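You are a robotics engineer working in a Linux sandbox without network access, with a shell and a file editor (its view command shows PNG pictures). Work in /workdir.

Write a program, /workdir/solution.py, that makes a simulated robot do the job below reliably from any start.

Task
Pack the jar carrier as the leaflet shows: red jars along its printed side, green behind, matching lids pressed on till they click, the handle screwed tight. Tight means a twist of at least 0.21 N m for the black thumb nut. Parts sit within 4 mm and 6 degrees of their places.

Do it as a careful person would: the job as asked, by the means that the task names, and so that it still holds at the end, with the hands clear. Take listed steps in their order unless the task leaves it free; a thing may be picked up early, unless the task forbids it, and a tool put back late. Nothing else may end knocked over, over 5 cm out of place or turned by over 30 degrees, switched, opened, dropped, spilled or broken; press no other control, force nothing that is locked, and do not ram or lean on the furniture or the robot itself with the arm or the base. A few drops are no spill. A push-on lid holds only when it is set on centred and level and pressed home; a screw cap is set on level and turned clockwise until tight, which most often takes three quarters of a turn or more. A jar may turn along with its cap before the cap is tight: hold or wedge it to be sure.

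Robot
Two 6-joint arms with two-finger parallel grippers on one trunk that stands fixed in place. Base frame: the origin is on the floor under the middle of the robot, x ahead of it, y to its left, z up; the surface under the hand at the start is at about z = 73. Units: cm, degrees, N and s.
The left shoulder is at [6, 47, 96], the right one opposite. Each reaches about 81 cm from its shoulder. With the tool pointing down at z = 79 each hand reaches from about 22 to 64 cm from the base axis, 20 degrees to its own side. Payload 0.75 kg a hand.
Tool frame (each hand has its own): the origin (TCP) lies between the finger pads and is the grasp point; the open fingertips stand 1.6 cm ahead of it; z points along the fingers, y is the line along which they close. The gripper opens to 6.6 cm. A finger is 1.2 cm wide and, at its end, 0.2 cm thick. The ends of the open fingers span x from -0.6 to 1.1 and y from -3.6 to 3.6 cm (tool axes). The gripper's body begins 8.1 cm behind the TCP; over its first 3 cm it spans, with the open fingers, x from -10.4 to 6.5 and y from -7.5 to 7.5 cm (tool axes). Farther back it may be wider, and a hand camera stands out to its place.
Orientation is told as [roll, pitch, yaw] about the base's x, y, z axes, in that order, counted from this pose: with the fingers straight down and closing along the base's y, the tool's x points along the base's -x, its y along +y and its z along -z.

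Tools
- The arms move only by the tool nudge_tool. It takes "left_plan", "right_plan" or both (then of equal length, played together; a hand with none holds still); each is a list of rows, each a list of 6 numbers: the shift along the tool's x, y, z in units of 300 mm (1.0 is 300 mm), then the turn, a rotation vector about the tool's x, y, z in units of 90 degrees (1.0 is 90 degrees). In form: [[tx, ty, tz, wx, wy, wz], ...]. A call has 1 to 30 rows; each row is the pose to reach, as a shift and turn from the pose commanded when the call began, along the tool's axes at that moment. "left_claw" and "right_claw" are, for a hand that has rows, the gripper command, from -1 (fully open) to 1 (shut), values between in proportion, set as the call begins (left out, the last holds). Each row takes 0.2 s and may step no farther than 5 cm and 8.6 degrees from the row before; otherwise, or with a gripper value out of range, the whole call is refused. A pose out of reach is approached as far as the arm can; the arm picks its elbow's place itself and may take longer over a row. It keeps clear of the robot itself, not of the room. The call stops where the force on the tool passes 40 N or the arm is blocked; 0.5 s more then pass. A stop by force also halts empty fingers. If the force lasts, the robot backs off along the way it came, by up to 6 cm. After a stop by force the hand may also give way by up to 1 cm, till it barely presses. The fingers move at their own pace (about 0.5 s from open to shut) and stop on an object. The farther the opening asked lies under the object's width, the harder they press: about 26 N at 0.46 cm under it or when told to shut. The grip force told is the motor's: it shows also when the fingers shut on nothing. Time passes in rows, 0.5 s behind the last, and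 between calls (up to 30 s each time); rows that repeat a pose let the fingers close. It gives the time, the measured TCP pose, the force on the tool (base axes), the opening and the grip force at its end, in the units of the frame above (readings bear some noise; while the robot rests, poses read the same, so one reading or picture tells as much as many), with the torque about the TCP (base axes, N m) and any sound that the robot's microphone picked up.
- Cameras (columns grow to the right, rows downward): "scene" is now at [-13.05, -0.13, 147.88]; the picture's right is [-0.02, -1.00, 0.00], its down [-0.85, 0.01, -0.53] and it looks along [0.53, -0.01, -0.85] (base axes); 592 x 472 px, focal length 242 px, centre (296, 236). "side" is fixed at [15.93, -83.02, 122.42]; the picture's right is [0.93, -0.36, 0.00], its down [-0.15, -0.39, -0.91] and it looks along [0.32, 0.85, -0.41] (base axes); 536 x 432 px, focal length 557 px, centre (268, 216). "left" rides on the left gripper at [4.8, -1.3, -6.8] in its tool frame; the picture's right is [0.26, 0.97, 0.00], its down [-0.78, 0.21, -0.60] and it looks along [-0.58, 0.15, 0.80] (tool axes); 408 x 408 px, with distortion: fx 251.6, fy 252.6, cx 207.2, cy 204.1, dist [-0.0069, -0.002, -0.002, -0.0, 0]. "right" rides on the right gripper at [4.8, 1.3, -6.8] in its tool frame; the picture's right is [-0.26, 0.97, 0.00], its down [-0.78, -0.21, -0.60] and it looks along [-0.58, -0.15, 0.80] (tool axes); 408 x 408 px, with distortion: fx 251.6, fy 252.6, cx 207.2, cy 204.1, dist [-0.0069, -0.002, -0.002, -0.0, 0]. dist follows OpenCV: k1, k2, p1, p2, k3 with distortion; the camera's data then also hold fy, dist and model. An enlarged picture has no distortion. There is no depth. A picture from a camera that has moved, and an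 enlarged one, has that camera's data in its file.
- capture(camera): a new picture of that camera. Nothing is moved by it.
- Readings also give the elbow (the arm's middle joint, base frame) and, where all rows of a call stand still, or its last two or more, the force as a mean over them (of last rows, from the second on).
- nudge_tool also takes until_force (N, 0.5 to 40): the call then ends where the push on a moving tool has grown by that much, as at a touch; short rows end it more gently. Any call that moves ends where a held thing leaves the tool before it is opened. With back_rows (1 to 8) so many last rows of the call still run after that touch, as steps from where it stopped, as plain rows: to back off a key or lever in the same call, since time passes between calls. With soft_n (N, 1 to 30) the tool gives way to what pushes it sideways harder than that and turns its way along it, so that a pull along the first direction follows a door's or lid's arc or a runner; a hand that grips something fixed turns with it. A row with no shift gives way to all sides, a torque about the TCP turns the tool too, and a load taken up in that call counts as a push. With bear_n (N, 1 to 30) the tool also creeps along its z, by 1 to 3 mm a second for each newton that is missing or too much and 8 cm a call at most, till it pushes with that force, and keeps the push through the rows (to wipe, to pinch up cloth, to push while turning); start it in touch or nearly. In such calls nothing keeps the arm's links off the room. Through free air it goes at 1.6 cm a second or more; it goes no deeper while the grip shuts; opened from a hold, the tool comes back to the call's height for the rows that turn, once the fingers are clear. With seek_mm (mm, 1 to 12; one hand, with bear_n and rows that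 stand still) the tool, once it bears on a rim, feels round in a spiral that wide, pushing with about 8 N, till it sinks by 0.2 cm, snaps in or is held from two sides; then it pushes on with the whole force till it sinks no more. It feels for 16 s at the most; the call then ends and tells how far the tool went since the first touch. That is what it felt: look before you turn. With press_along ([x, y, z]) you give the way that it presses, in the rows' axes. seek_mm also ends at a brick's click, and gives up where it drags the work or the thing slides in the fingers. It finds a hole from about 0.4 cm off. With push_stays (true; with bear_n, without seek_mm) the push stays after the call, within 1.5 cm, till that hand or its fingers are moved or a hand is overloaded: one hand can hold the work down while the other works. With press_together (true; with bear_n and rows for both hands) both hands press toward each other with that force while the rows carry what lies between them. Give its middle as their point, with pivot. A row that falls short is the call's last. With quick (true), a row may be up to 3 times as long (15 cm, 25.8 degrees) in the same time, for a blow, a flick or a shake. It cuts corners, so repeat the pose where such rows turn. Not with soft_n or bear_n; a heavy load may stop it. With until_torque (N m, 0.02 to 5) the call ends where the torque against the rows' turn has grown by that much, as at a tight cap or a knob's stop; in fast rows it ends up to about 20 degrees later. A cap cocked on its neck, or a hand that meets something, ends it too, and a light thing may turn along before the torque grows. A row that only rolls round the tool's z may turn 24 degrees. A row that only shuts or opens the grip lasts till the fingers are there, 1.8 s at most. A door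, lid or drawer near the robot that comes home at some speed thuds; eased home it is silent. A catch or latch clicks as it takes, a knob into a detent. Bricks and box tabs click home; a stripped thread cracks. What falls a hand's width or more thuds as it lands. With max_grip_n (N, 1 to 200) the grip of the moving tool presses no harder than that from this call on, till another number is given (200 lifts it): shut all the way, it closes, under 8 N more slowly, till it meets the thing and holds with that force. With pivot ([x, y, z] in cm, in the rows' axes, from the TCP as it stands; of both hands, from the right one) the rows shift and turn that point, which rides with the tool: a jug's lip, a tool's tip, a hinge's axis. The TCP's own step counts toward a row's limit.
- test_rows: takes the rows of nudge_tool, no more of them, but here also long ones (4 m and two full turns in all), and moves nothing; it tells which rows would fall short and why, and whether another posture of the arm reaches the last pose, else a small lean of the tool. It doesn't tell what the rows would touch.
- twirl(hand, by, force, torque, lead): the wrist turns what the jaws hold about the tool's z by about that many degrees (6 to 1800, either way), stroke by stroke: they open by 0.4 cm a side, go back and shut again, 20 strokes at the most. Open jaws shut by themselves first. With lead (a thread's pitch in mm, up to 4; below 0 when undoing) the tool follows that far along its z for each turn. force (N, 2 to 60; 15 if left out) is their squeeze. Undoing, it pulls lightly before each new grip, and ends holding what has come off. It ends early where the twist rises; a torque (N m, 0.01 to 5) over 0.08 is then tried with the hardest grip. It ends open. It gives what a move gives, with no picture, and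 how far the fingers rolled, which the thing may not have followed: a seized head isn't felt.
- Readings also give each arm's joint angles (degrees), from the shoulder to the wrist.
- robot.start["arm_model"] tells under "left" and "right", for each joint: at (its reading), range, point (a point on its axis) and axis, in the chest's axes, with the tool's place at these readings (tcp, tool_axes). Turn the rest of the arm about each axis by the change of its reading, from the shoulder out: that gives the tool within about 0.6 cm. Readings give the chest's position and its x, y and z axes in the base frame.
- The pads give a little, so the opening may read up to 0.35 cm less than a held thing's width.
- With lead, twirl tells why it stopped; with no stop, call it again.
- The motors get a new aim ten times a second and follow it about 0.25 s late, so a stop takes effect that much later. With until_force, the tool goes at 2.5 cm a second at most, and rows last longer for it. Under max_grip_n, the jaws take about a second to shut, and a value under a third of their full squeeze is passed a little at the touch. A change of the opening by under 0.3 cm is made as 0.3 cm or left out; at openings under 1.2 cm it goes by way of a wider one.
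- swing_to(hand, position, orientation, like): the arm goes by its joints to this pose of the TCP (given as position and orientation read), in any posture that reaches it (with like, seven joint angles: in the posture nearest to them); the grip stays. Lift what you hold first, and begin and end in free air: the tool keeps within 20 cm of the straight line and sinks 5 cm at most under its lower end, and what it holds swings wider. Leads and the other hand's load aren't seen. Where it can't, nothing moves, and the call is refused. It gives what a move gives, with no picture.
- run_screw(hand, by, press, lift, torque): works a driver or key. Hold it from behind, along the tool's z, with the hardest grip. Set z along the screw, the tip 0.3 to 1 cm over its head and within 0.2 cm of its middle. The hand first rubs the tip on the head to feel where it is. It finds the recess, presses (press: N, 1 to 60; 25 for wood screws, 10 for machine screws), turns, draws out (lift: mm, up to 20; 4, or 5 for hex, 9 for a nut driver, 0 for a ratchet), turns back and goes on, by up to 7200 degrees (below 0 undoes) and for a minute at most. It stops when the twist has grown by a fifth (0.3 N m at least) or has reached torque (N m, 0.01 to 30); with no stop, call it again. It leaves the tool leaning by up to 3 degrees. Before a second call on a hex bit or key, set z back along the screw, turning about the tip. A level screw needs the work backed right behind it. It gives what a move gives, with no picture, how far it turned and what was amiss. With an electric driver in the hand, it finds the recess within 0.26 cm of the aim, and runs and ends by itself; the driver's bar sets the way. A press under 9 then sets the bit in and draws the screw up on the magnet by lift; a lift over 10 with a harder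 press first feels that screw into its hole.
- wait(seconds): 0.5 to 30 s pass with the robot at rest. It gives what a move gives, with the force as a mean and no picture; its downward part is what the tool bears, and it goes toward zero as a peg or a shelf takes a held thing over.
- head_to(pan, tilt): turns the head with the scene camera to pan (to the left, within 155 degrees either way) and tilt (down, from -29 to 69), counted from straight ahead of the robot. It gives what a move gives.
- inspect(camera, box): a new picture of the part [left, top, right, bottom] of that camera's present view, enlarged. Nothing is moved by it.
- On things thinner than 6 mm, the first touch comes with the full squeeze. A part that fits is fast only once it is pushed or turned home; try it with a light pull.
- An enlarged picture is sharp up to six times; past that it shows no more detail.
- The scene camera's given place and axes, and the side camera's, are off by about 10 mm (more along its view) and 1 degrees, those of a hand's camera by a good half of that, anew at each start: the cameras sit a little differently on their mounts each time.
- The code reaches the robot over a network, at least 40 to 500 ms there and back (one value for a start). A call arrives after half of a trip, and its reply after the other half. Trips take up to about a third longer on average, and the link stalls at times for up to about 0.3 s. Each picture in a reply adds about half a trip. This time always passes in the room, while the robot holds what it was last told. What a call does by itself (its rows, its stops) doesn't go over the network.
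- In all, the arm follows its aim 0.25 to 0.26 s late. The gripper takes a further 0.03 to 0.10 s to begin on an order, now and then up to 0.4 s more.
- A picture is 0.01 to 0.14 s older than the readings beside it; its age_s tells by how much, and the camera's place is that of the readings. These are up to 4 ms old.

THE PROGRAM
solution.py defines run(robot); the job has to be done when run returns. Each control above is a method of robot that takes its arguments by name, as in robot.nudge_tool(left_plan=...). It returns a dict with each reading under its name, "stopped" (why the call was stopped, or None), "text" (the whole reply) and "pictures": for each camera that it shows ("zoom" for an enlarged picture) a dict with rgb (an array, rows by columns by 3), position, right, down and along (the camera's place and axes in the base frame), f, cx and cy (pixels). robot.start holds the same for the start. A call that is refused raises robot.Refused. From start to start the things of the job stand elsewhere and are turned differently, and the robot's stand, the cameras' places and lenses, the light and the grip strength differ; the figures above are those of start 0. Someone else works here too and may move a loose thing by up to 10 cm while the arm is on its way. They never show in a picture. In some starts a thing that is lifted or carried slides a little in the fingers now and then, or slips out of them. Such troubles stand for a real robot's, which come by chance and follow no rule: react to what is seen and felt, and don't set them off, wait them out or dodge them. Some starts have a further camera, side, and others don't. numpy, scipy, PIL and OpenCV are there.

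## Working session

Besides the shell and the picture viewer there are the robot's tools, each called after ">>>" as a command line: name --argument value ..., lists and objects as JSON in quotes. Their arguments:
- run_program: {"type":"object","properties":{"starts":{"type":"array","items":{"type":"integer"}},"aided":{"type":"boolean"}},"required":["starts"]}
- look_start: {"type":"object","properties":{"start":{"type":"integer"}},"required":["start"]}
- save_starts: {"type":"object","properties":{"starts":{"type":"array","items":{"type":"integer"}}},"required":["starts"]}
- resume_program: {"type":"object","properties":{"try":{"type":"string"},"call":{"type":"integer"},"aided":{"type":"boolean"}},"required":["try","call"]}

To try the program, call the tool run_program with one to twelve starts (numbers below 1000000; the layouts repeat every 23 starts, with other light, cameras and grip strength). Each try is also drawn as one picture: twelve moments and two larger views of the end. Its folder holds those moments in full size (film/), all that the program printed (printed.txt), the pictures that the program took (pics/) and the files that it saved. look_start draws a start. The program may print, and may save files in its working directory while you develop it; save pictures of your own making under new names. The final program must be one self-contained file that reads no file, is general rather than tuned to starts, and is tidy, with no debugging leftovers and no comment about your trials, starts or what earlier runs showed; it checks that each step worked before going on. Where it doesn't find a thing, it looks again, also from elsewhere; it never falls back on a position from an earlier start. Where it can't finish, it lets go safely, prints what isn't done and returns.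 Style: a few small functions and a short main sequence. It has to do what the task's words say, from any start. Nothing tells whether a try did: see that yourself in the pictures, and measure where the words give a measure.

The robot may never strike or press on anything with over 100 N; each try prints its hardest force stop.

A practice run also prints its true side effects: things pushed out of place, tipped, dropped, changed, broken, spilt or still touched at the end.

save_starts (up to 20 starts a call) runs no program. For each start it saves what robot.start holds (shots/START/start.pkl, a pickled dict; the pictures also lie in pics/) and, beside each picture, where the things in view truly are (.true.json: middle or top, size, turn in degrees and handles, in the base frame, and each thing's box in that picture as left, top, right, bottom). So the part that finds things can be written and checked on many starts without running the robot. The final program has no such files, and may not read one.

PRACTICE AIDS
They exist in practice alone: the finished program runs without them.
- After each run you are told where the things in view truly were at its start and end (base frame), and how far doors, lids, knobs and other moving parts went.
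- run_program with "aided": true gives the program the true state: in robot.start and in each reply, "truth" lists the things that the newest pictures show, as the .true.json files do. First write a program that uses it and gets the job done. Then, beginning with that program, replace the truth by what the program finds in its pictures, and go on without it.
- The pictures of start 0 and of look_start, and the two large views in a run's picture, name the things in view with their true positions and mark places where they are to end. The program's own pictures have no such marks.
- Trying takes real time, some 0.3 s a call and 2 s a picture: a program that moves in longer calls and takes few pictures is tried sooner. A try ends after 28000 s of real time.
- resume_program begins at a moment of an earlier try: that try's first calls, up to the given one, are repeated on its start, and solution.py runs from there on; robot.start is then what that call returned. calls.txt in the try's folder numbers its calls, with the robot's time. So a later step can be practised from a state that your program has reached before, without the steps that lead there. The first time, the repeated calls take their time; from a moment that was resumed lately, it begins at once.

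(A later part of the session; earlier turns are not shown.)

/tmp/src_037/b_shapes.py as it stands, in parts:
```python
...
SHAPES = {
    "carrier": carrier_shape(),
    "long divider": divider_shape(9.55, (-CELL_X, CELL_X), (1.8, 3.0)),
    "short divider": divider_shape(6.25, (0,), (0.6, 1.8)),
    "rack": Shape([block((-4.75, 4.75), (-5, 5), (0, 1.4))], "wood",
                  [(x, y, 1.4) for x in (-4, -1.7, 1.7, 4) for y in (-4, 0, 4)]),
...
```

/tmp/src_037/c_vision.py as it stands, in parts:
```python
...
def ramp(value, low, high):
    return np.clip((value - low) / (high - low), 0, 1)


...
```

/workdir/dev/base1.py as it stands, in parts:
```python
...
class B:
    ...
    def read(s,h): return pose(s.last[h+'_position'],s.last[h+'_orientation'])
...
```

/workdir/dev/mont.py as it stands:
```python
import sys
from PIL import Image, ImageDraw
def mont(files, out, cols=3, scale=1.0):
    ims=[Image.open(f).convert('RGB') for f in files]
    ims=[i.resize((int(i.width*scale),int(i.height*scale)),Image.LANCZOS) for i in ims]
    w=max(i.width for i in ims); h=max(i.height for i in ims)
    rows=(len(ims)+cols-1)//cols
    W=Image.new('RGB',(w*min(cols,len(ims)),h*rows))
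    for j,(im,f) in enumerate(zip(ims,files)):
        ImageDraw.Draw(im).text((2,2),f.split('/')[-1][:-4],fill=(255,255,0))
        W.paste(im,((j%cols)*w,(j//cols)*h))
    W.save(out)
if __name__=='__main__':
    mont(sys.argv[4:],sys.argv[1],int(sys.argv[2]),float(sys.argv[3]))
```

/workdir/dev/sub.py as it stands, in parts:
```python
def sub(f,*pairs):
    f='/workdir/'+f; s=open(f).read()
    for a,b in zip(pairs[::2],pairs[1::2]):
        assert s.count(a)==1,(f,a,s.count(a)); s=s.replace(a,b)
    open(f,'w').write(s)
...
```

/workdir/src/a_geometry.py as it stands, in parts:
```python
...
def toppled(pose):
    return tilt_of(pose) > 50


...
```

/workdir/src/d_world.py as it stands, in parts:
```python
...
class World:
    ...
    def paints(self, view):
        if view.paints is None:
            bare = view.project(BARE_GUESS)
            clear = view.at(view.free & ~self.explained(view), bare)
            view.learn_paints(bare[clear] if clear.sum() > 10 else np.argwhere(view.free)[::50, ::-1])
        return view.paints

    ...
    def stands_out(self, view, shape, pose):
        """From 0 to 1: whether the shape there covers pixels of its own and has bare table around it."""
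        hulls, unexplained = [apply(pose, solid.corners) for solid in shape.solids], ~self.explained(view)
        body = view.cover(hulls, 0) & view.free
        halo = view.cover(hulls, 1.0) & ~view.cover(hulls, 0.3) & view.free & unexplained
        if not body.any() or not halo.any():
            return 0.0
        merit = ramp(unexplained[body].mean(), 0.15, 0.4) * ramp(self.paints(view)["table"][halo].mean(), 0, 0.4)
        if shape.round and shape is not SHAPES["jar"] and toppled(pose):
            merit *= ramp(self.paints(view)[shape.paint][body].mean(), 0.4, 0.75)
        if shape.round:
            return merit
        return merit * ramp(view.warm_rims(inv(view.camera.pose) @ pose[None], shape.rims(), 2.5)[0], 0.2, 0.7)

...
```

```bash
cd /workdir; export OMP_NUM_THREADS=1 OPENBLAS_NUM_THREADS=1; python3 - <<'E'
exec(open('/workdir/dev/sub.py').read())
sub('src/d_world.py',
'''        merit = ramp(unexplained[body].mean(), 0.15, 0.4) * ramp(self.paints(view)["table"][halo].mean(), 0, 0.4)
        if shape.round and shape is not SHAPES["jar"] and toppled(pose):
            merit *= ramp(self.paints(view)[shape.paint][body].mean(), 0.4, 0.75)
''','''        bare = self.paints(view)["table"][halo].mean()
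        merit = ramp(unexplained[body].mean(), 0.15, 0.4) * ramp(bare, 0, 0.4)
        if shape.round and shape is not SHAPES["jar"] and toppled(pose):
            merit *= ramp(min(bare, self.paints(view)[shape.paint][body].mean()), 0.4, 0.75)
''')
E
dev/build.sh - 0 99; python3 dev/smoke.py 9; dev/build.sh 036_start21 13 99; grep -n "STEP 1[23]" runs/036_start21/log.txt
```

```text
2453 solution.py
The carrier is packed.
calls 498 sim 492.0 real 60
2453 solution.py
638: 509  876.9 STEP 12 red lid
696: 555  942.9 STEP 13 red lid
```

>>> resume_program --try "036_start21" --call 555

```text
start 21: the program ran to its end; ended at 1316 s after 199 calls; force stops 0; side effects: none; picture: runs/039_start21/film.png
truly, at the start (base frame, cm): jar carrier middle [51.1, -7.1, 80.5], turned -95.0 degrees; long divider middle [44.6, -34.8, 75.4], turned -109.0 degrees; short divider middle [38.0, -32.6, 75.4], turned -109.0 degrees; short divider middle [41.3, -33.7, 75.4], turned -109.0 degrees; smooth paste jar middle [43.5, 11.3, 76.4], turned -79.0 degrees; smooth paste jar middle [51.8, 10.1, 76.4], turned -99.0 degrees; smooth paste jar middle [61.3, 10.4, 76.4], turned -89.0 degrees; crunchy paste jar middle [45.3, 20.5, 76.4], turned -102.0 degrees; crunchy paste jar middle [55.2, 18.7, 76.4], turned -88.0 degrees; crunchy paste jar middle [69.8, 16.0, 76.4], turned 27.0 degrees; carrier handle middle [51.7, 26.5, 73.8], turned 0.0 degrees; red jar lid middle [53.7, -24.4, 73.7], turned -95.0 degrees; red jar lid middle [53.5, -32.6, 73.7], turned -96.0 degrees; red jar lid middle [52.8, -41.7, 73.7], turned -90.0 degrees; green jar lid middle [62.2, -24.0, 73.7], turned -95.0 degrees; green jar lid middle [61.4, -32.3, 73.7], turned -87.0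 degrees
truly, at the end (base frame, cm): jar carrier middle [40.9, -2.2, 80.5], turned -91.0 degrees; long divider middle [40.9, -2.2, 75.6], turned -91.0 degrees; short divider middle [41.0, 1.1, 75.6], turned 179.0 degrees; short divider middle [40.8, -5.5, 75.6], turned 179.0 degrees; smooth paste jar middle [37.8, -2.2, 77.2], turned -110.0 degrees; smooth paste jar middle [37.6, -9.0, 77.2], turned -100.0 degrees; smooth paste jar middle [37.9, 4.4, 77.2], turned -79.0 degrees; crunchy paste jar middle [44.3, -2.3, 77.2], turned -103.0 degrees; crunchy paste jar middle [44.2, -8.8, 77.2], turned -167.0 degrees; crunchy paste jar middle [44.3, 4.4, 77.2], turned 72.0 degrees; carrier handle middle [50.7, 20.8, 74.1], turned -18.0 degrees; red jar lid middle [37.8, -2.2, 80.3], turned -39.0 degrees; red jar lid middle [37.6, -9.0, 80.3], turned -142.0 degrees; red jar lid middle [37.9, 4.4, 80.3], turned 14.0 degrees; green jar lid middle [44.3, -2.3, 80.3], turned -37.0 degrees; green jar lid middle [44.2, -8.8, 80.3], turned -178.0 degrees
Looking again: the red lid is not where it was
Looking again: stopped in row 7 (left hand): the held thing left the tool; the commanded p
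Looking again: the handle did not follow
Looking again: the handle did not follow
Looking again: the handle did not follow
Looking again: the handle did not follow
Looking again: the handle did not follow
Looking again: the handle did not follow
<run_path>.Trouble: the handle could not be packed
calls 754 sim 1315.2 real 530
```

```bash
cd /workdir; grep -nE "TEXT|PRINT|PICK|STEP|STAND_UP|DRAG|SURVEY" runs/039_start21/log.txt | cut -c1-200; n=$(grep -n "STEP 15" runs/039_start21/log.txt | cut -d: -f1); sed -n "$n,$((n+60))p" runs/039_start21/log.txt | cut -c1-215
```

```text
1: 555    0.0 STEP 13 red lid
2: 555    0.0 PICK red lid right at [ 58.66 -20.45] cost 1.8 lean 8 tcp [0.01 0.   1.92]
6: 558  951.3 PRINT Looking again: the red lid is not where it was
12: 562  955.3 SURVEY lacking []
13: 562  955.3 STAND_UP red lid
15: 562  955.3 PICK red lid right at [ 58.65 -20.45] cost 9.2 lean 131 tcp [ 0.66  0.   -0.38]
38: 582  993.4 STAND_UP red lid
40: 582  993.4 PICK red lid right at [ 53.34 -23.08] cost 0.9 lean 36 tcp [0.71 0.   1.74]
60: 599 1028.4 PICK red lid right at [ 51.12 -25.94] cost 1.2 lean 0 tcp [0.15 0.   1.85]
78: 615 1059.8    TEXT nudge_tool heard: snap
89: 621 1065.8 STEP 14 red lid
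90: 621 1065.8 PICK red lid right at [ 52.86 -41.71] cost 4.1 lean 27 tcp [-0.32  0.    1.96]
108: 639 1101.6    TEXT nudge_tool heard: snap
123: 647 1112.3 STEP 15  handle
124: 647 1112.3 PICK handle left at [52.06 26.47] cost 6.2 lean 15 tcp [-0.   -1.11  1.96]
135: 657 1128.6    TEXT nudge_tool stopped in row 7 (left hand): the held thing left the tool; the commanded pose is now the measured one
136: 657 1128.6 PRINT Looking again: stopped in row 7 (left hand): the held thing left the tool; the commanded pose is now the measured one
144: 664 1136.3 SURVEY lacking []
145: 664 1136.3 STAND_UP handle
146: 664 1136.3 DRAG handle
157: 675 1161.6 PRINT Looking again: the handle did not follow
163: 679 1167.5 SURVEY lacking []
164: 679 1167.5 STAND_UP handle
165: 679 1167.5 DRAG handle
178: 692 1194.0 PRINT Looking again: the handle did not follow
184: 696 1199.7 SURVEY lacking []
185: 696 1199.7 STAND_UP handle
186: 696 1199.7 DRAG handle
197: 707 1224.3 PRINT Looking again: the handle did not follow
203: 711 1229.9 SURVEY lacking []
204: 711 1229.9 STAND_UP handle
205: 711 1229.9 DRAG handle
216: 722 1254.2 PRINT Looking again: the handle did not follow
222: 726 1260.1 SURVEY lacking []
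223: 726 1260.1 STAND_UP handle
224: 726 1260.1 DRAG handle
235: 737 1284.3 PRINT Looking again: the handle did not follow
241: 741 1290.0 SURVEY lacking []
242: 741 1290.0 STAND_UP handle
243: 741 1290.0 DRAG handle
256: 754 1315.2 PRINT Looking again: the handle did not follow
258: 754 1315.2 PRINT <run_path>.Trouble: the handle could not be packed
259: 754 1315.2 PRINT calls 754 sim 1315.2 real 530
 647 1112.3 STEP 15  handle
 647 1112.3 PICK handle left at [52.06 26.47] cost 6.2 lean 15 tcp [-0.   -1.11  1.96]
 648 1117.7  move l [8, 2] to [50.95 26.49 78.17] lean 15 err [-0.25  0.07 -0.44] 1.0 dq [-0.02  0.55 -0.16 -0.34  0.55  0.48] F [0.4, -0.5, 1.5] w 3.56
 649 1117.7   look#40 scene mean 0.93 n2 handle 0.95 d[ 0.    0.01 -0.  ] 
 650 1117.7   look#41 left mean 0.81 n1  
 651 1120.1  move l [1, 2] to [50.96 26.5  76.57] lean 15 err [-0.26 -0.03 -0.26] 0.5 dq [-0.09  0.17  0.22 -0.37  0.01  0.26] F [0.6, -0.4, 0.6] w 3.56
 652 1120.1   look#42 left mean 0.81 n1 handle 0.81 d[ 0.07  0.03 -0.01] 
 653 1122.5  move l [2, 2] to [51.   26.53 76.57] lean 15 err [ 0.04 -0.07 -0.2 ] 0.1 dq [-0.07  0.36 -0.22  0.1  -0.08 -0.08] F [-2.7, 1.7, 1.3] w 3.56
 654 1122.5   look#43 left mean 0.85 n1 handle 0.85 d[ 0.04 -0.05 -0.01] 
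 655 1124.8  move l [1, 3] to [51.03 26.49 74.92] lean 15 err [ 0.01  0.02 -0.04] 0.2 dq [ 0.04  0.08 -0.06 -0.09  0.03  0.33] F [-2.7, 0.6, 1.6] w 3.56
 656 1126.2  grip l (0,) w 2.08 f 33.1 F [-2.3, -0.4, 1.5]
 656 1126.2 BRING carrier [ 0.   0.  11.8]
 657 1128.6    TEXT nudge_tool stopped in row 7 (left hand): the held thing left the tool; the commanded pose is now the measured one
 657 1128.6 PRINT Looking again: stopped in row 7 (left hand): the held thing left the tool; the commanded pose is now the measured one
 657 1128.6 CLEAR_HANDS
 658 1130.0  grip l (1.0,) w 0.99 f 0.0 F [-0.6, 0.0, 0.6]
 659 1131.6  move l [4] to [51.37 26.6  93.08] lean 16 err [-0.17 -0.03 -0.26] 0.5 dq [-0.04  0.14  0.22 -0.23  0.04 -0.06] F [0.9, -1.1, -2.1] w 0.99
 660 1135.5  move l [8] to [ 30.  38. 100.] lean 40 err [0.1  0.13 0.51] 0.9 dq [-0.24 -0.6  -0.84  1.03  0.26 -1.12] F [2.9, -0.8, 0.4] w 0.99
 661 1136.3 FIND_THINGS
 664 1136.3   look#44 scene mean 0.94 n19 green jar 0.83 d[0.   0.03 0.  ]; red jar 0.88 d[-0.    0.02  0.  ]; green jar 0.94 d[-0.    0.01  0.  ] 
 664 1136.3   look#45 scene mean 0.94 n20 green jar 0.83 d[-0.  0.  0.]; red jar 0.88 d[-0. -0.  0.]; green jar 0.94 d[-0.  0.  0.] 
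 664 1136.3 SURVEY lacking []
 664 1136.3 STAND_UP handle
 664 1136.3 DRAG handle
 665 1150.9  move l [8, 3] to [50.87 23.03 78.8 ] lean 0 err [-0.23  0.36 -0.27] 0.4 dq [ 0.25 -0.19  0.98 -0.03 -0.48  0.09] F [1.4, 0.0, 1.2] w 6.6
 666 1150.9   look#46 scene mean 0.93 n5 handle 0.98 d[ 0.03 -0.01 -0.  ] 
 667 1150.9   look#47 left mean 0.89 n1  
 668 1153.7  move l [2, 3] to [50.89 23.03 77.2 ] lean 0 err [-0.01  0.12 -0.25] 0.2 dq [ 0.09  0.18  0.21  0.1  -0.35 -0.09] F [0.0, 0.7, 1.0] w 6.6
 669 1153.7   look#48 left mean 0.90 n1 handle 0.90 d[-0.12  0.02 -0.09] 
 670 1156.0  move l [2, 2] to [50.75 23.03 76.94] lean 0 err [-0.    0.15 -0.07] 0.1 dq [ 0.13 -0.03  0.22  0.05 -0.16 -0.  ] F [0.6, -0.8, 8.1] w 6.6
 671 1157.4  press l 5 err [-0.07  0.13 -0.09] 0.4 dq [ 0.06  0.1   0.    0.08  0.24 -0.06] F [-6.2, 3.8, 9.6] T [0.32, -0.01, 0.12] w 6.6
 673 1161.6  move l [7] to [50.75 21.34 79.88] lean 0 err [-0.05 -0.03 -0.17] 0.2 dq [-0.02  0.07  0.24 -0.12 -0.37 -0.1 ] F [1.5, -0.2, -2.3] w 6.6
 674 1161.6   look#49 scene mean 0.84 n5 handle 0.45 d[-0. -0.  0.] LOW handle:0.45
 675 1161.6   look#50 left mean 0.71 n1 handle 0.71 d[ 3.06  0.92 -5.64] 
 675 1161.6 PRINT Looking again: the handle did not follow
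 675 1161.6 CLEAR_HANDS
 676 1167.5  move l [1, 8] to [ 30.  38. 100.] lean 40 err [0.04 0.17 0.3 ] 1.3 dq [ 0.14 -0.83  0.03  0.2  -0.4   0.34] F [3.0, -0.7, 0.4] w 6.6
 676 1167.5 FIND_THINGS
 679 1167.5   look#51 scene mean 0.94 n19 green jar 0.87 d[0. 0. 0.]; red jar 0.93 d[ 0.   -0.01  0.  ]; green jar 0.94 d[-0. -0.  0.] 
 679 1167.5   look#52 scene mean 0.94 n20 green jar 0.85 d[-0.  0.  0.]; red jar 0.90 d[-0. -0.  0.]; green jar 0.94 d[-0.  0.  0.] 
 679 1167.5 SURVEY lacking []
 679 1167.5 STAND_UP handle
 679 1167.5 DRAG handle
 680 1181.8  move l [9, 1] to [51.37 24.5  78.8 ] lean 0 err [-0.34 -0.24 -0.88] 0.7 dq [-0.46  0.96  0.07  0.1  -0.42 -0.18] F [-0.9, 0.3, 1.0] w 6.6
 681 1181.8   look#53 scene mean 0.89 n2 handle 0.94 d[ 0.02  0.   -0.  ] 
 682 1181.8   look#54 left mean 0.98 n1  
 683 1184.4  move l [1, 2] to [51.39 24.5  77.2 ] lean 0 err [ 0.25 -0.23  0.07] 0.4 dq [-0.08  0.23 -0.62 -0.07 -0.05  0.01] F [-1.6, 0.0, 1.0] w 6.6
 684 1184.4   look#55 left mean 1.00 n1 handle 1.00 d[-0.02 -0.02 -0.01] 
 685 1186.5  move l [2, 2] to [51.39 24.49 77.2 ] lean 0 err [-0.02  0.1  -0.15] 0.0 dq [ 0.1   0.03  0.27 -0.02 -0.34  0.1 ] F [0.3, -0.3, 0.8] w 6.6
 686 1186.5   look#56 left mean 1.00 n1 handle 1.00 d[-0.01 -0.02  0.  ] 
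 687 1188.4  move l [1, 2] to [51.38 24.47 76.95] lean 0 err [ 0.25 -0.1   0.08] 0.5 dq [-0.06  0.13 -0.43  0.24 -0.1  -0.24] F [-1.2, -0.1, 1.8] w 6.6
 688 1189.8  press l 5 err [-0.08 -0.02 -0.07] 0.1 dq [-0.02 -0.08  0.31 -0.12 -0.3   0.03] F [4.6, -2.3, 0.7] T [-0.01, 0.01, 0.03] w 6.58
 690 1194.0  move l [7] to [51.16 22.78 79.87] lean 1 err [-0.09 -0.02 -0.05] 0.1 dq [-0.09 -0.08  0.27  0.06 -0.21 -0.15] F [1.3, -0.5, -1.3] w 6.6
 691 1194.0   look#57 scene mean 0.78 n5 handle 0.20 d[-0. -0.  0.] LOW handle:0.20
 692 1194.0   look#58 left mean 0.65 n3 handle 0.21 d[ 0.   -0.01 -0.04] LOW handle:0.21
 692 1194.0 PRINT Looking again: the handle did not follow
 692 1194.0 CLEAR_HANDS
 693 1199.7  move l [9] to [ 30.  38. 100.] lean 40 err [ 0.05 -0.09  0.56] 1.4 dq [-0.68 -0.97 -0.52  0.67 -0.23 -0.66] F [1.9, -1.0, 0.9] w 6.6
 693 1199.7 FIND_THINGS
 696 1199.7   look#59 scene mean 0.93 n19 green jar 0.85 d[-0. -0.  0.]; red jar 0.85 d[-0.  0.  0.]; green jar 0.94 d[-0.  0.  0.] 
 696 1199.7   look#60 scene mean 0.94 n20 green jar 0.85 d[-0.  0.  0.]; red jar 0.86 d[-0. -0.  0.]; green jar 0.94 d[-0.  0.  0.] 
```

View /workdir/runs/039_start21/film.png

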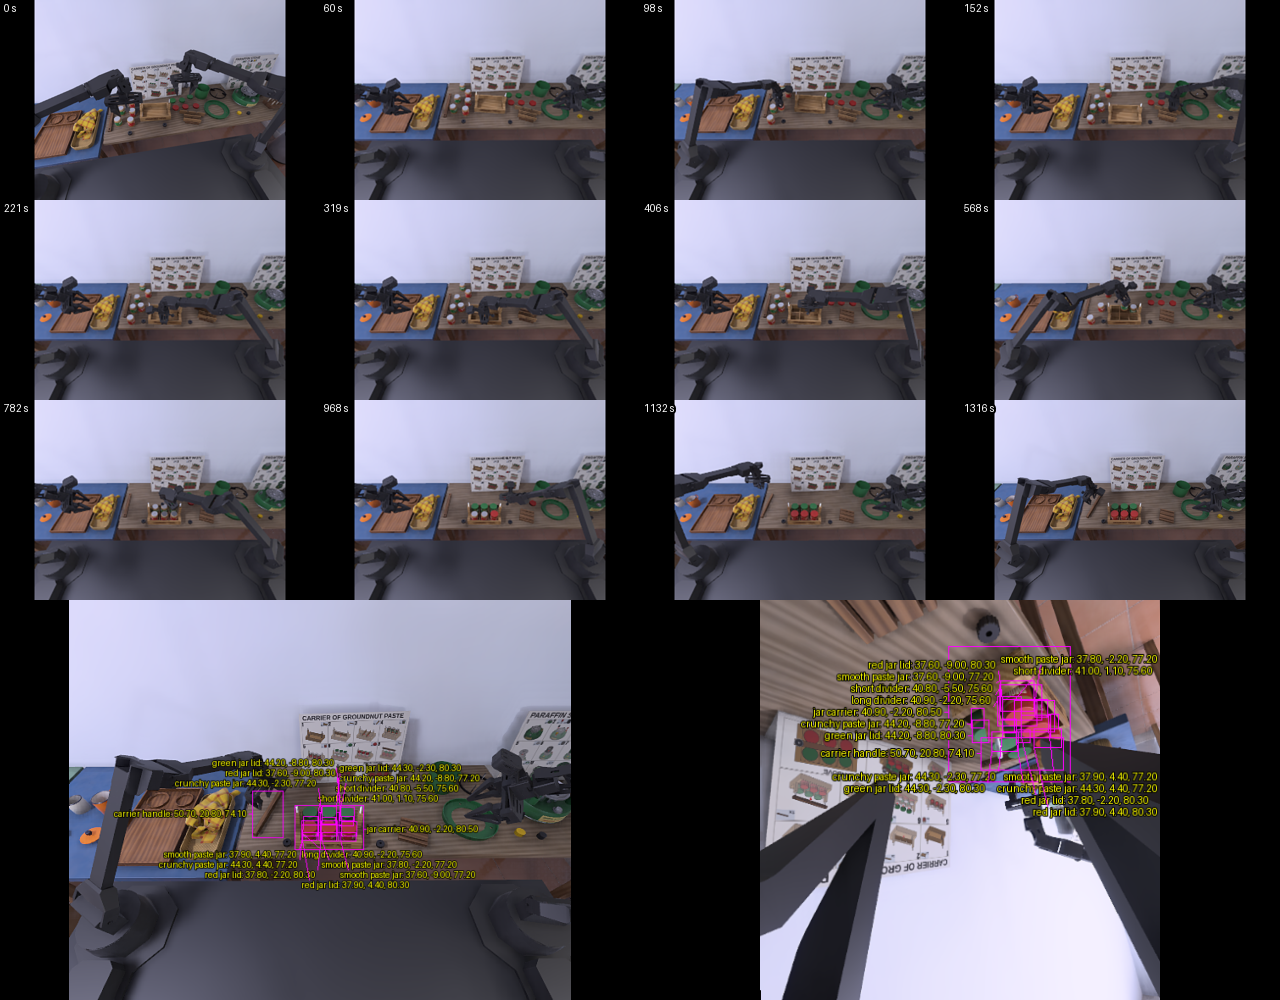

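```bash
cd /workdir; R=runs/039_start21; python3 dev/mont.py /tmp/m.png 4 0.42 $R/o046_scene.jpg $R/o048_left.jpg $R/o049_scene.jpg $R/o050_left.jpg $R/o053_scene.jpg $R/o056_left.jpg $R/o057_scene.jpg $R/o058_left.jpg; grep -nE "press|DRAG| move l \[7\]|handle 0.[0-9]+ d" $R/log.txt | sed -n '/DRAG/,$p' | cut -c1-190 | grep -E "press|\[7\]|DRAG"; cat dev/x_topple.py; grep -l "DRAG handle" runs/*/log.txt
```

```text
146: 664 1136.3 DRAG handle
153: 671 1157.4  press l 5 err [-0.07  0.13 -0.09] 0.4 dq [ 0.06  0.1   0.    0.08  0.24 -0.06] F [-6.2, 3.8, 9.6] T [0.32, -0.01, 0.12] w 6.6
154: 673 1161.6  move l [7] to [50.75 21.34 79.88] lean 0 err [-0.05 -0.03 -0.17] 0.2 dq [-0.02  0.07  0.24 -0.12 -0.37 -0.1 ] F [1.5, -0.2, -2.3] w 6.6
165: 679 1167.5 DRAG handle
174: 688 1189.8  press l 5 err [-0.08 -0.02 -0.07] 0.1 dq [-0.02 -0.08  0.31 -0.12 -0.3   0.03] F [4.6, -2.3, 0.7] T [-0.01, 0.01, 0.03] w 6.58
175: 690 1194.0  move l [7] to [51.16 22.78 79.87] lean 1 err [-0.09 -0.02 -0.05] 0.1 dq [-0.09 -0.08  0.27  0.06 -0.21 -0.15] F [1.3, -0.5, -1.3] w 6.6
186: 696 1199.7 DRAG handle
193: 703 1220.1  press l 5 err [-0.06  0.03 -0.07] 0.1 dq [ 0.02 -0.06  0.29 -0.08 -0.29  0.02] F [2.6, -2.3, 2.5] T [-0.03, -0.13, -0.03] w 6.6
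194: 705 1224.3  move l [7] to [51.09 21.81 79.87] lean 0 err [-0.21  0.09 -0.36] 0.5 dq [-0.08  0.27  0.26  0.13 -0.01 -0.16] F [-0.3, -0.8, -2.3] w 6.6
205: 711 1229.9 DRAG handle
212: 718 1250.0  press l 5 err [ 0.03 -0.04 -0.09] 0.1 dq [-0.01  0.16 -0.13 -0.04 -0.06  0.12] F [2.5, -0.3, 8.9] T [0.02, -0.17, 0.01] w 6.6
213: 720 1254.2  move l [7] to [50.85 20.5  79.89] lean 0 err [-0.27 -0.36 -0.31] 0.5 dq [-0.44  0.45 -0.21 -0.16  0.11 -0.01] F [0.9, -0.5, -0.9] w 6.6
224: 726 1260.1 DRAG handle
231: 733 1280.1  press l 5 err [ 0.04 -0.1  -0.06] 0.1 dq [-0.06  0.2  -0.27 -0.03  0.03  0.07] F [-1.6, 0.1, 5.5] T [-0.04, -0.08, -0.03] w 6.58
232: 735 1284.3  move l [7] to [50.69 19.53 79.87] lean 0 err [-0.1   0.01 -0.27] 0.5 dq [ 0.02  0.39 -0.19 -0.18  0.26  0.06] F [-0.1, -0.7, -1.2] w 6.6
243: 741 1290.0 DRAG handle
252: 750 1311.0  press l 5 err [-0.11  0.07 -0.07] 0.1 dq [ 0.   -0.07  0.31  0.01 -0.11 -0.02] F [0.3, 0.4, 9.1] T [-0.01, -0.36, -0.02] w 6.6
253: 752 1315.2  move l [7] to [51.03 21.74 79.93] lean 0 err [-0.03  0.19 -0.13] 0.2 dq [ 0.2   0.03  0.23 -0.07 -0.08  0.1 ] F [-0.2, 0.7, -1.8] w 6.6
def _run(robot):
    p = Packer(robot); p.first_look(); rng = np.random.default_rng(int(abs(robot.start["left_position"][0]) * 1000))
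    for trial in range(2):
        jars = [j for j in p.world.known("jar") if not toppled(j.pose)]; rng.shuffle(jars)
        try:
            for jar in jars:
                plan = p.planner.direct(jar, jar.pose)
                if plan.cost < 12: break
            arm = p.arms[plan.hand]; p.pick(arm, jar, plan)
            for _ in range(300):
                goal = shift(*rng.uniform(-3, 3, 2), 2.0) @ jar.pose @ turn("z", rng.uniform(0, 360)) @ turn("y", 40)
                tools = np.array([goal @ turn("z", a) @ inv(jar.local) for a in range(0, 360, 15)])
                tools = tools[np.abs(tools[:, 2, 1]) < 0.2]
                cost = p.planner.costs(arm.name, tools, np.full(len(tools), 6.6), p.world.bodies(jar), 3, 0)
                if len(cost) and cost.min() < 10 and gaps_to(p.world.bodies(jar), apply(goal, jar.shape.skin)[None]).min() > 0.5: break
            else: raise Trouble("no topple pose")
            p.travel(arm, tools[cost.argmin()]); arm.grip(6.6)
        except Trouble as t: dbg("INJECT", t)
        for attempt in range(4):
            try:
                p.clear_hands(); p.find_things(STEPS[3]); n = sum(toppled(t.pose) for t in p.world.known())
                print(f"trial {trial} toppled {n} lacking {p.world.lacking()}", [np.round(t.pose[:2, 3]).tolist() for t in p.world.known() if toppled(t.pose)])
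                if not n: break
                for t in 3 * p.world.known():
                    if toppled(t.pose): p.stand_up(t, True)
            except Trouble as t: print(t)
    p.clear_hands()
runs/028_start23/log.txt
runs/039_start21/log.txt
```

View /tmp/m.png

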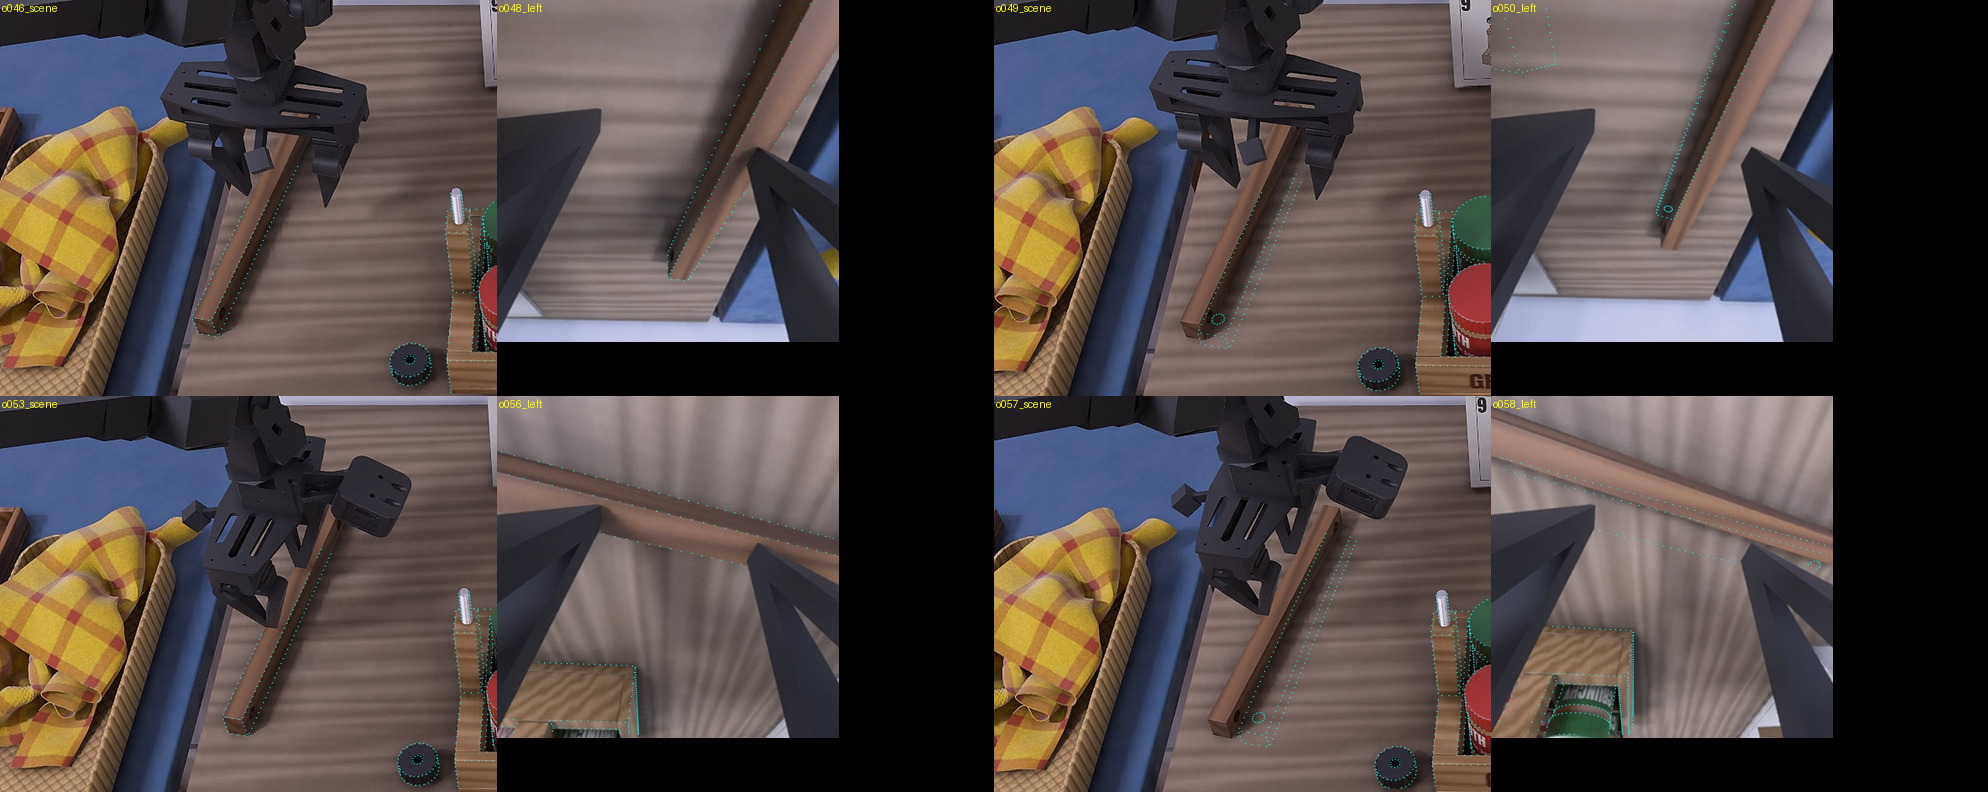

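```bash
cd /workdir; export OMP_NUM_THREADS=1 OPENBLAS_NUM_THREADS=1; sed -n 66,135p src/c_vision.py; sed -n 14,45p src/b_shapes.py; sed -n '655,663p' runs/039_start21/calls.txt | cut -c1-120; wc -l runs/039_start21/calls.txt
```

```text
    def __init__(self, belief, kind):
        super().__init__(belief, None, np.eye(4), np.zeros((6, 6)))
        self.kind, self.shape = kind, SHAPES[kind]
        self.redness, self.twist, self.lost, self.packed, self.holder = 0.0, 0.0, False, False, None

    @property
    def colour(self):
        return "" if self.kind not in ("jar", "lid") else "red" if self.redness > 0 else "green"

    @property
    def missing(self):
        return self.lost or isinstance(self.parent, Thing) and self.parent.missing

    def __repr__(self):
        return f"{self.colour} {self.kind}".strip()

    @property
    def top(self):
        return apply(self.pose, self.shape.corners)[:, 2].max()

    @property
    def rest(self):
        """Its pose in a level frame under it."""
        return self.shape.on_side if lying(self.pose) else self.shape.on_head if toppled(self.pose) else np.eye(4)

    @property
    def body(self):
        """What moves when this thing is pushed: a lid that is on takes its jar along."""
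        return self.parent if getattr(self.parent, "kind", "") == "jar" else self

    def play(self):
        """How the thing may shift unseen, in the fingers or on what it stands on."""
        if self.holder:
            carry = adjoint(inv(self.local))
            return carry @ (NUT_IN_HAND if self.kind == "nut" else IN_HAND) @ carry.T
        if self.packed and "divider" in self.kind:
            return self.shape.sliding(self.pose, 0.08, 2.0 if self.kind == "short divider" else 0.3)
        return self.shape.sliding(self.pose, 0.25, 1.2) * (4 if lying(self.pose) else 1)

    def slid_to(self, pose, cm, degrees):
        self.put(pose, self.shape.sliding(pose, cm, degrees))

    def loosen(self):
        self.body.fade(1.0, self.play() / 9)

    def hold(self, hand, local):
        self.holder, self.base = hand, local
        self.attach(hand.tool, local, np.zeros((6, 6)))
        self.fade(0.0, self.play() / 4)

    def set_down(self, parent, level):
        """Takes the thing to be standing where it is let go, at that height."""
        pose, self.holder = standing(*self.pose[:2, 3], yaw_of(self.pose @ inv(self.rest)), level) @ self.rest, None
        self.put(pose, self.play() + spread((0, 0, 0.04), (0.3, 0.3, 0)) * bool(parent), parent)
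        if self.body is not self:
            parent.put(pose @ shift(0, 0, -LID_SEAT), self.play(), parent.parent)
            self.attach(parent, shift(0, 0, LID_SEAT), spread(0.03, (0.3, 0.3, 0)))


# ---------------------------------------------------------------- pictures

def ramp(value, low, high):
    return np.clip((value - low) / (high - low), 0, 1)


def thinned(rows, count):
    return rows[np.linspace(0, len(rows) - 1, min(count, len(rows))).astype(int)]


    count = max(2, int(norm(along) / step))
    share = (np.arange(count)[:, None] + 0.5) / count
    return np.c_[start + share * along, np.tile(along / norm(along), (count, 1))]


class Solid:
    """A convex solid. A round one keeps its axis and radius as `tube`."""

    def __init__(self, corners, edges=None, tube=None):
        self.corners, self.edges, self.tube = np.array(corners, float), edges, tube
        self.planes = np.unique(ConvexHull(self.corners).equations.round(5), axis=0)
        self.low, self.high = self.corners.min(0), self.corners.max(0)

    def gaps(self, points):
        """How far the points are from this solid and from the room under it."""
        radius = self.tube[1] if self.tube else 0.0
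        aside = np.maximum(self.low + radius - points, points - self.high + radius)[:, :2].clip(0)
        return np.hypot((norm(aside, axis=1) - radius).clip(0), (points[:, 2] - self.high[2]).clip(0))

    def distances(self, points):
        """How far the points are outside the solid, at the least."""
        return (points @ self.planes[:, :3].T + self.planes[:, 3]).max(-1)

    def hides(self, eye, points):
        height = points @ self.planes[:, :3].T + self.planes[:, 3] + 0.02
        rate = (eye - points) @ self.planes[:, :3].T
        cut = -height / np.where(np.abs(rate) < 1e-9, 1e-9, rate)
        return np.where(rate < -1e-9, cut, 0).max(1).clip(0) < np.where(rate >= -1e-9, cut, 1).min(1).clip(None, 1)


def block(x, y, z):
    corners = np.array(list(itertools.product(x, y, z)), float)
655 1124.8 s nudge_tool
656 1126.2 s nudge_tool
657 1128.6 s nudge_tool
658 1130.0 s nudge_tool
659 1131.6 s nudge_tool
660 1135.5 s nudge_tool
661 1136.3 s swing_to
662 1136.4 s inspect
663 1136.5 s inspect
754 runs/039_start21/calls.txt
```

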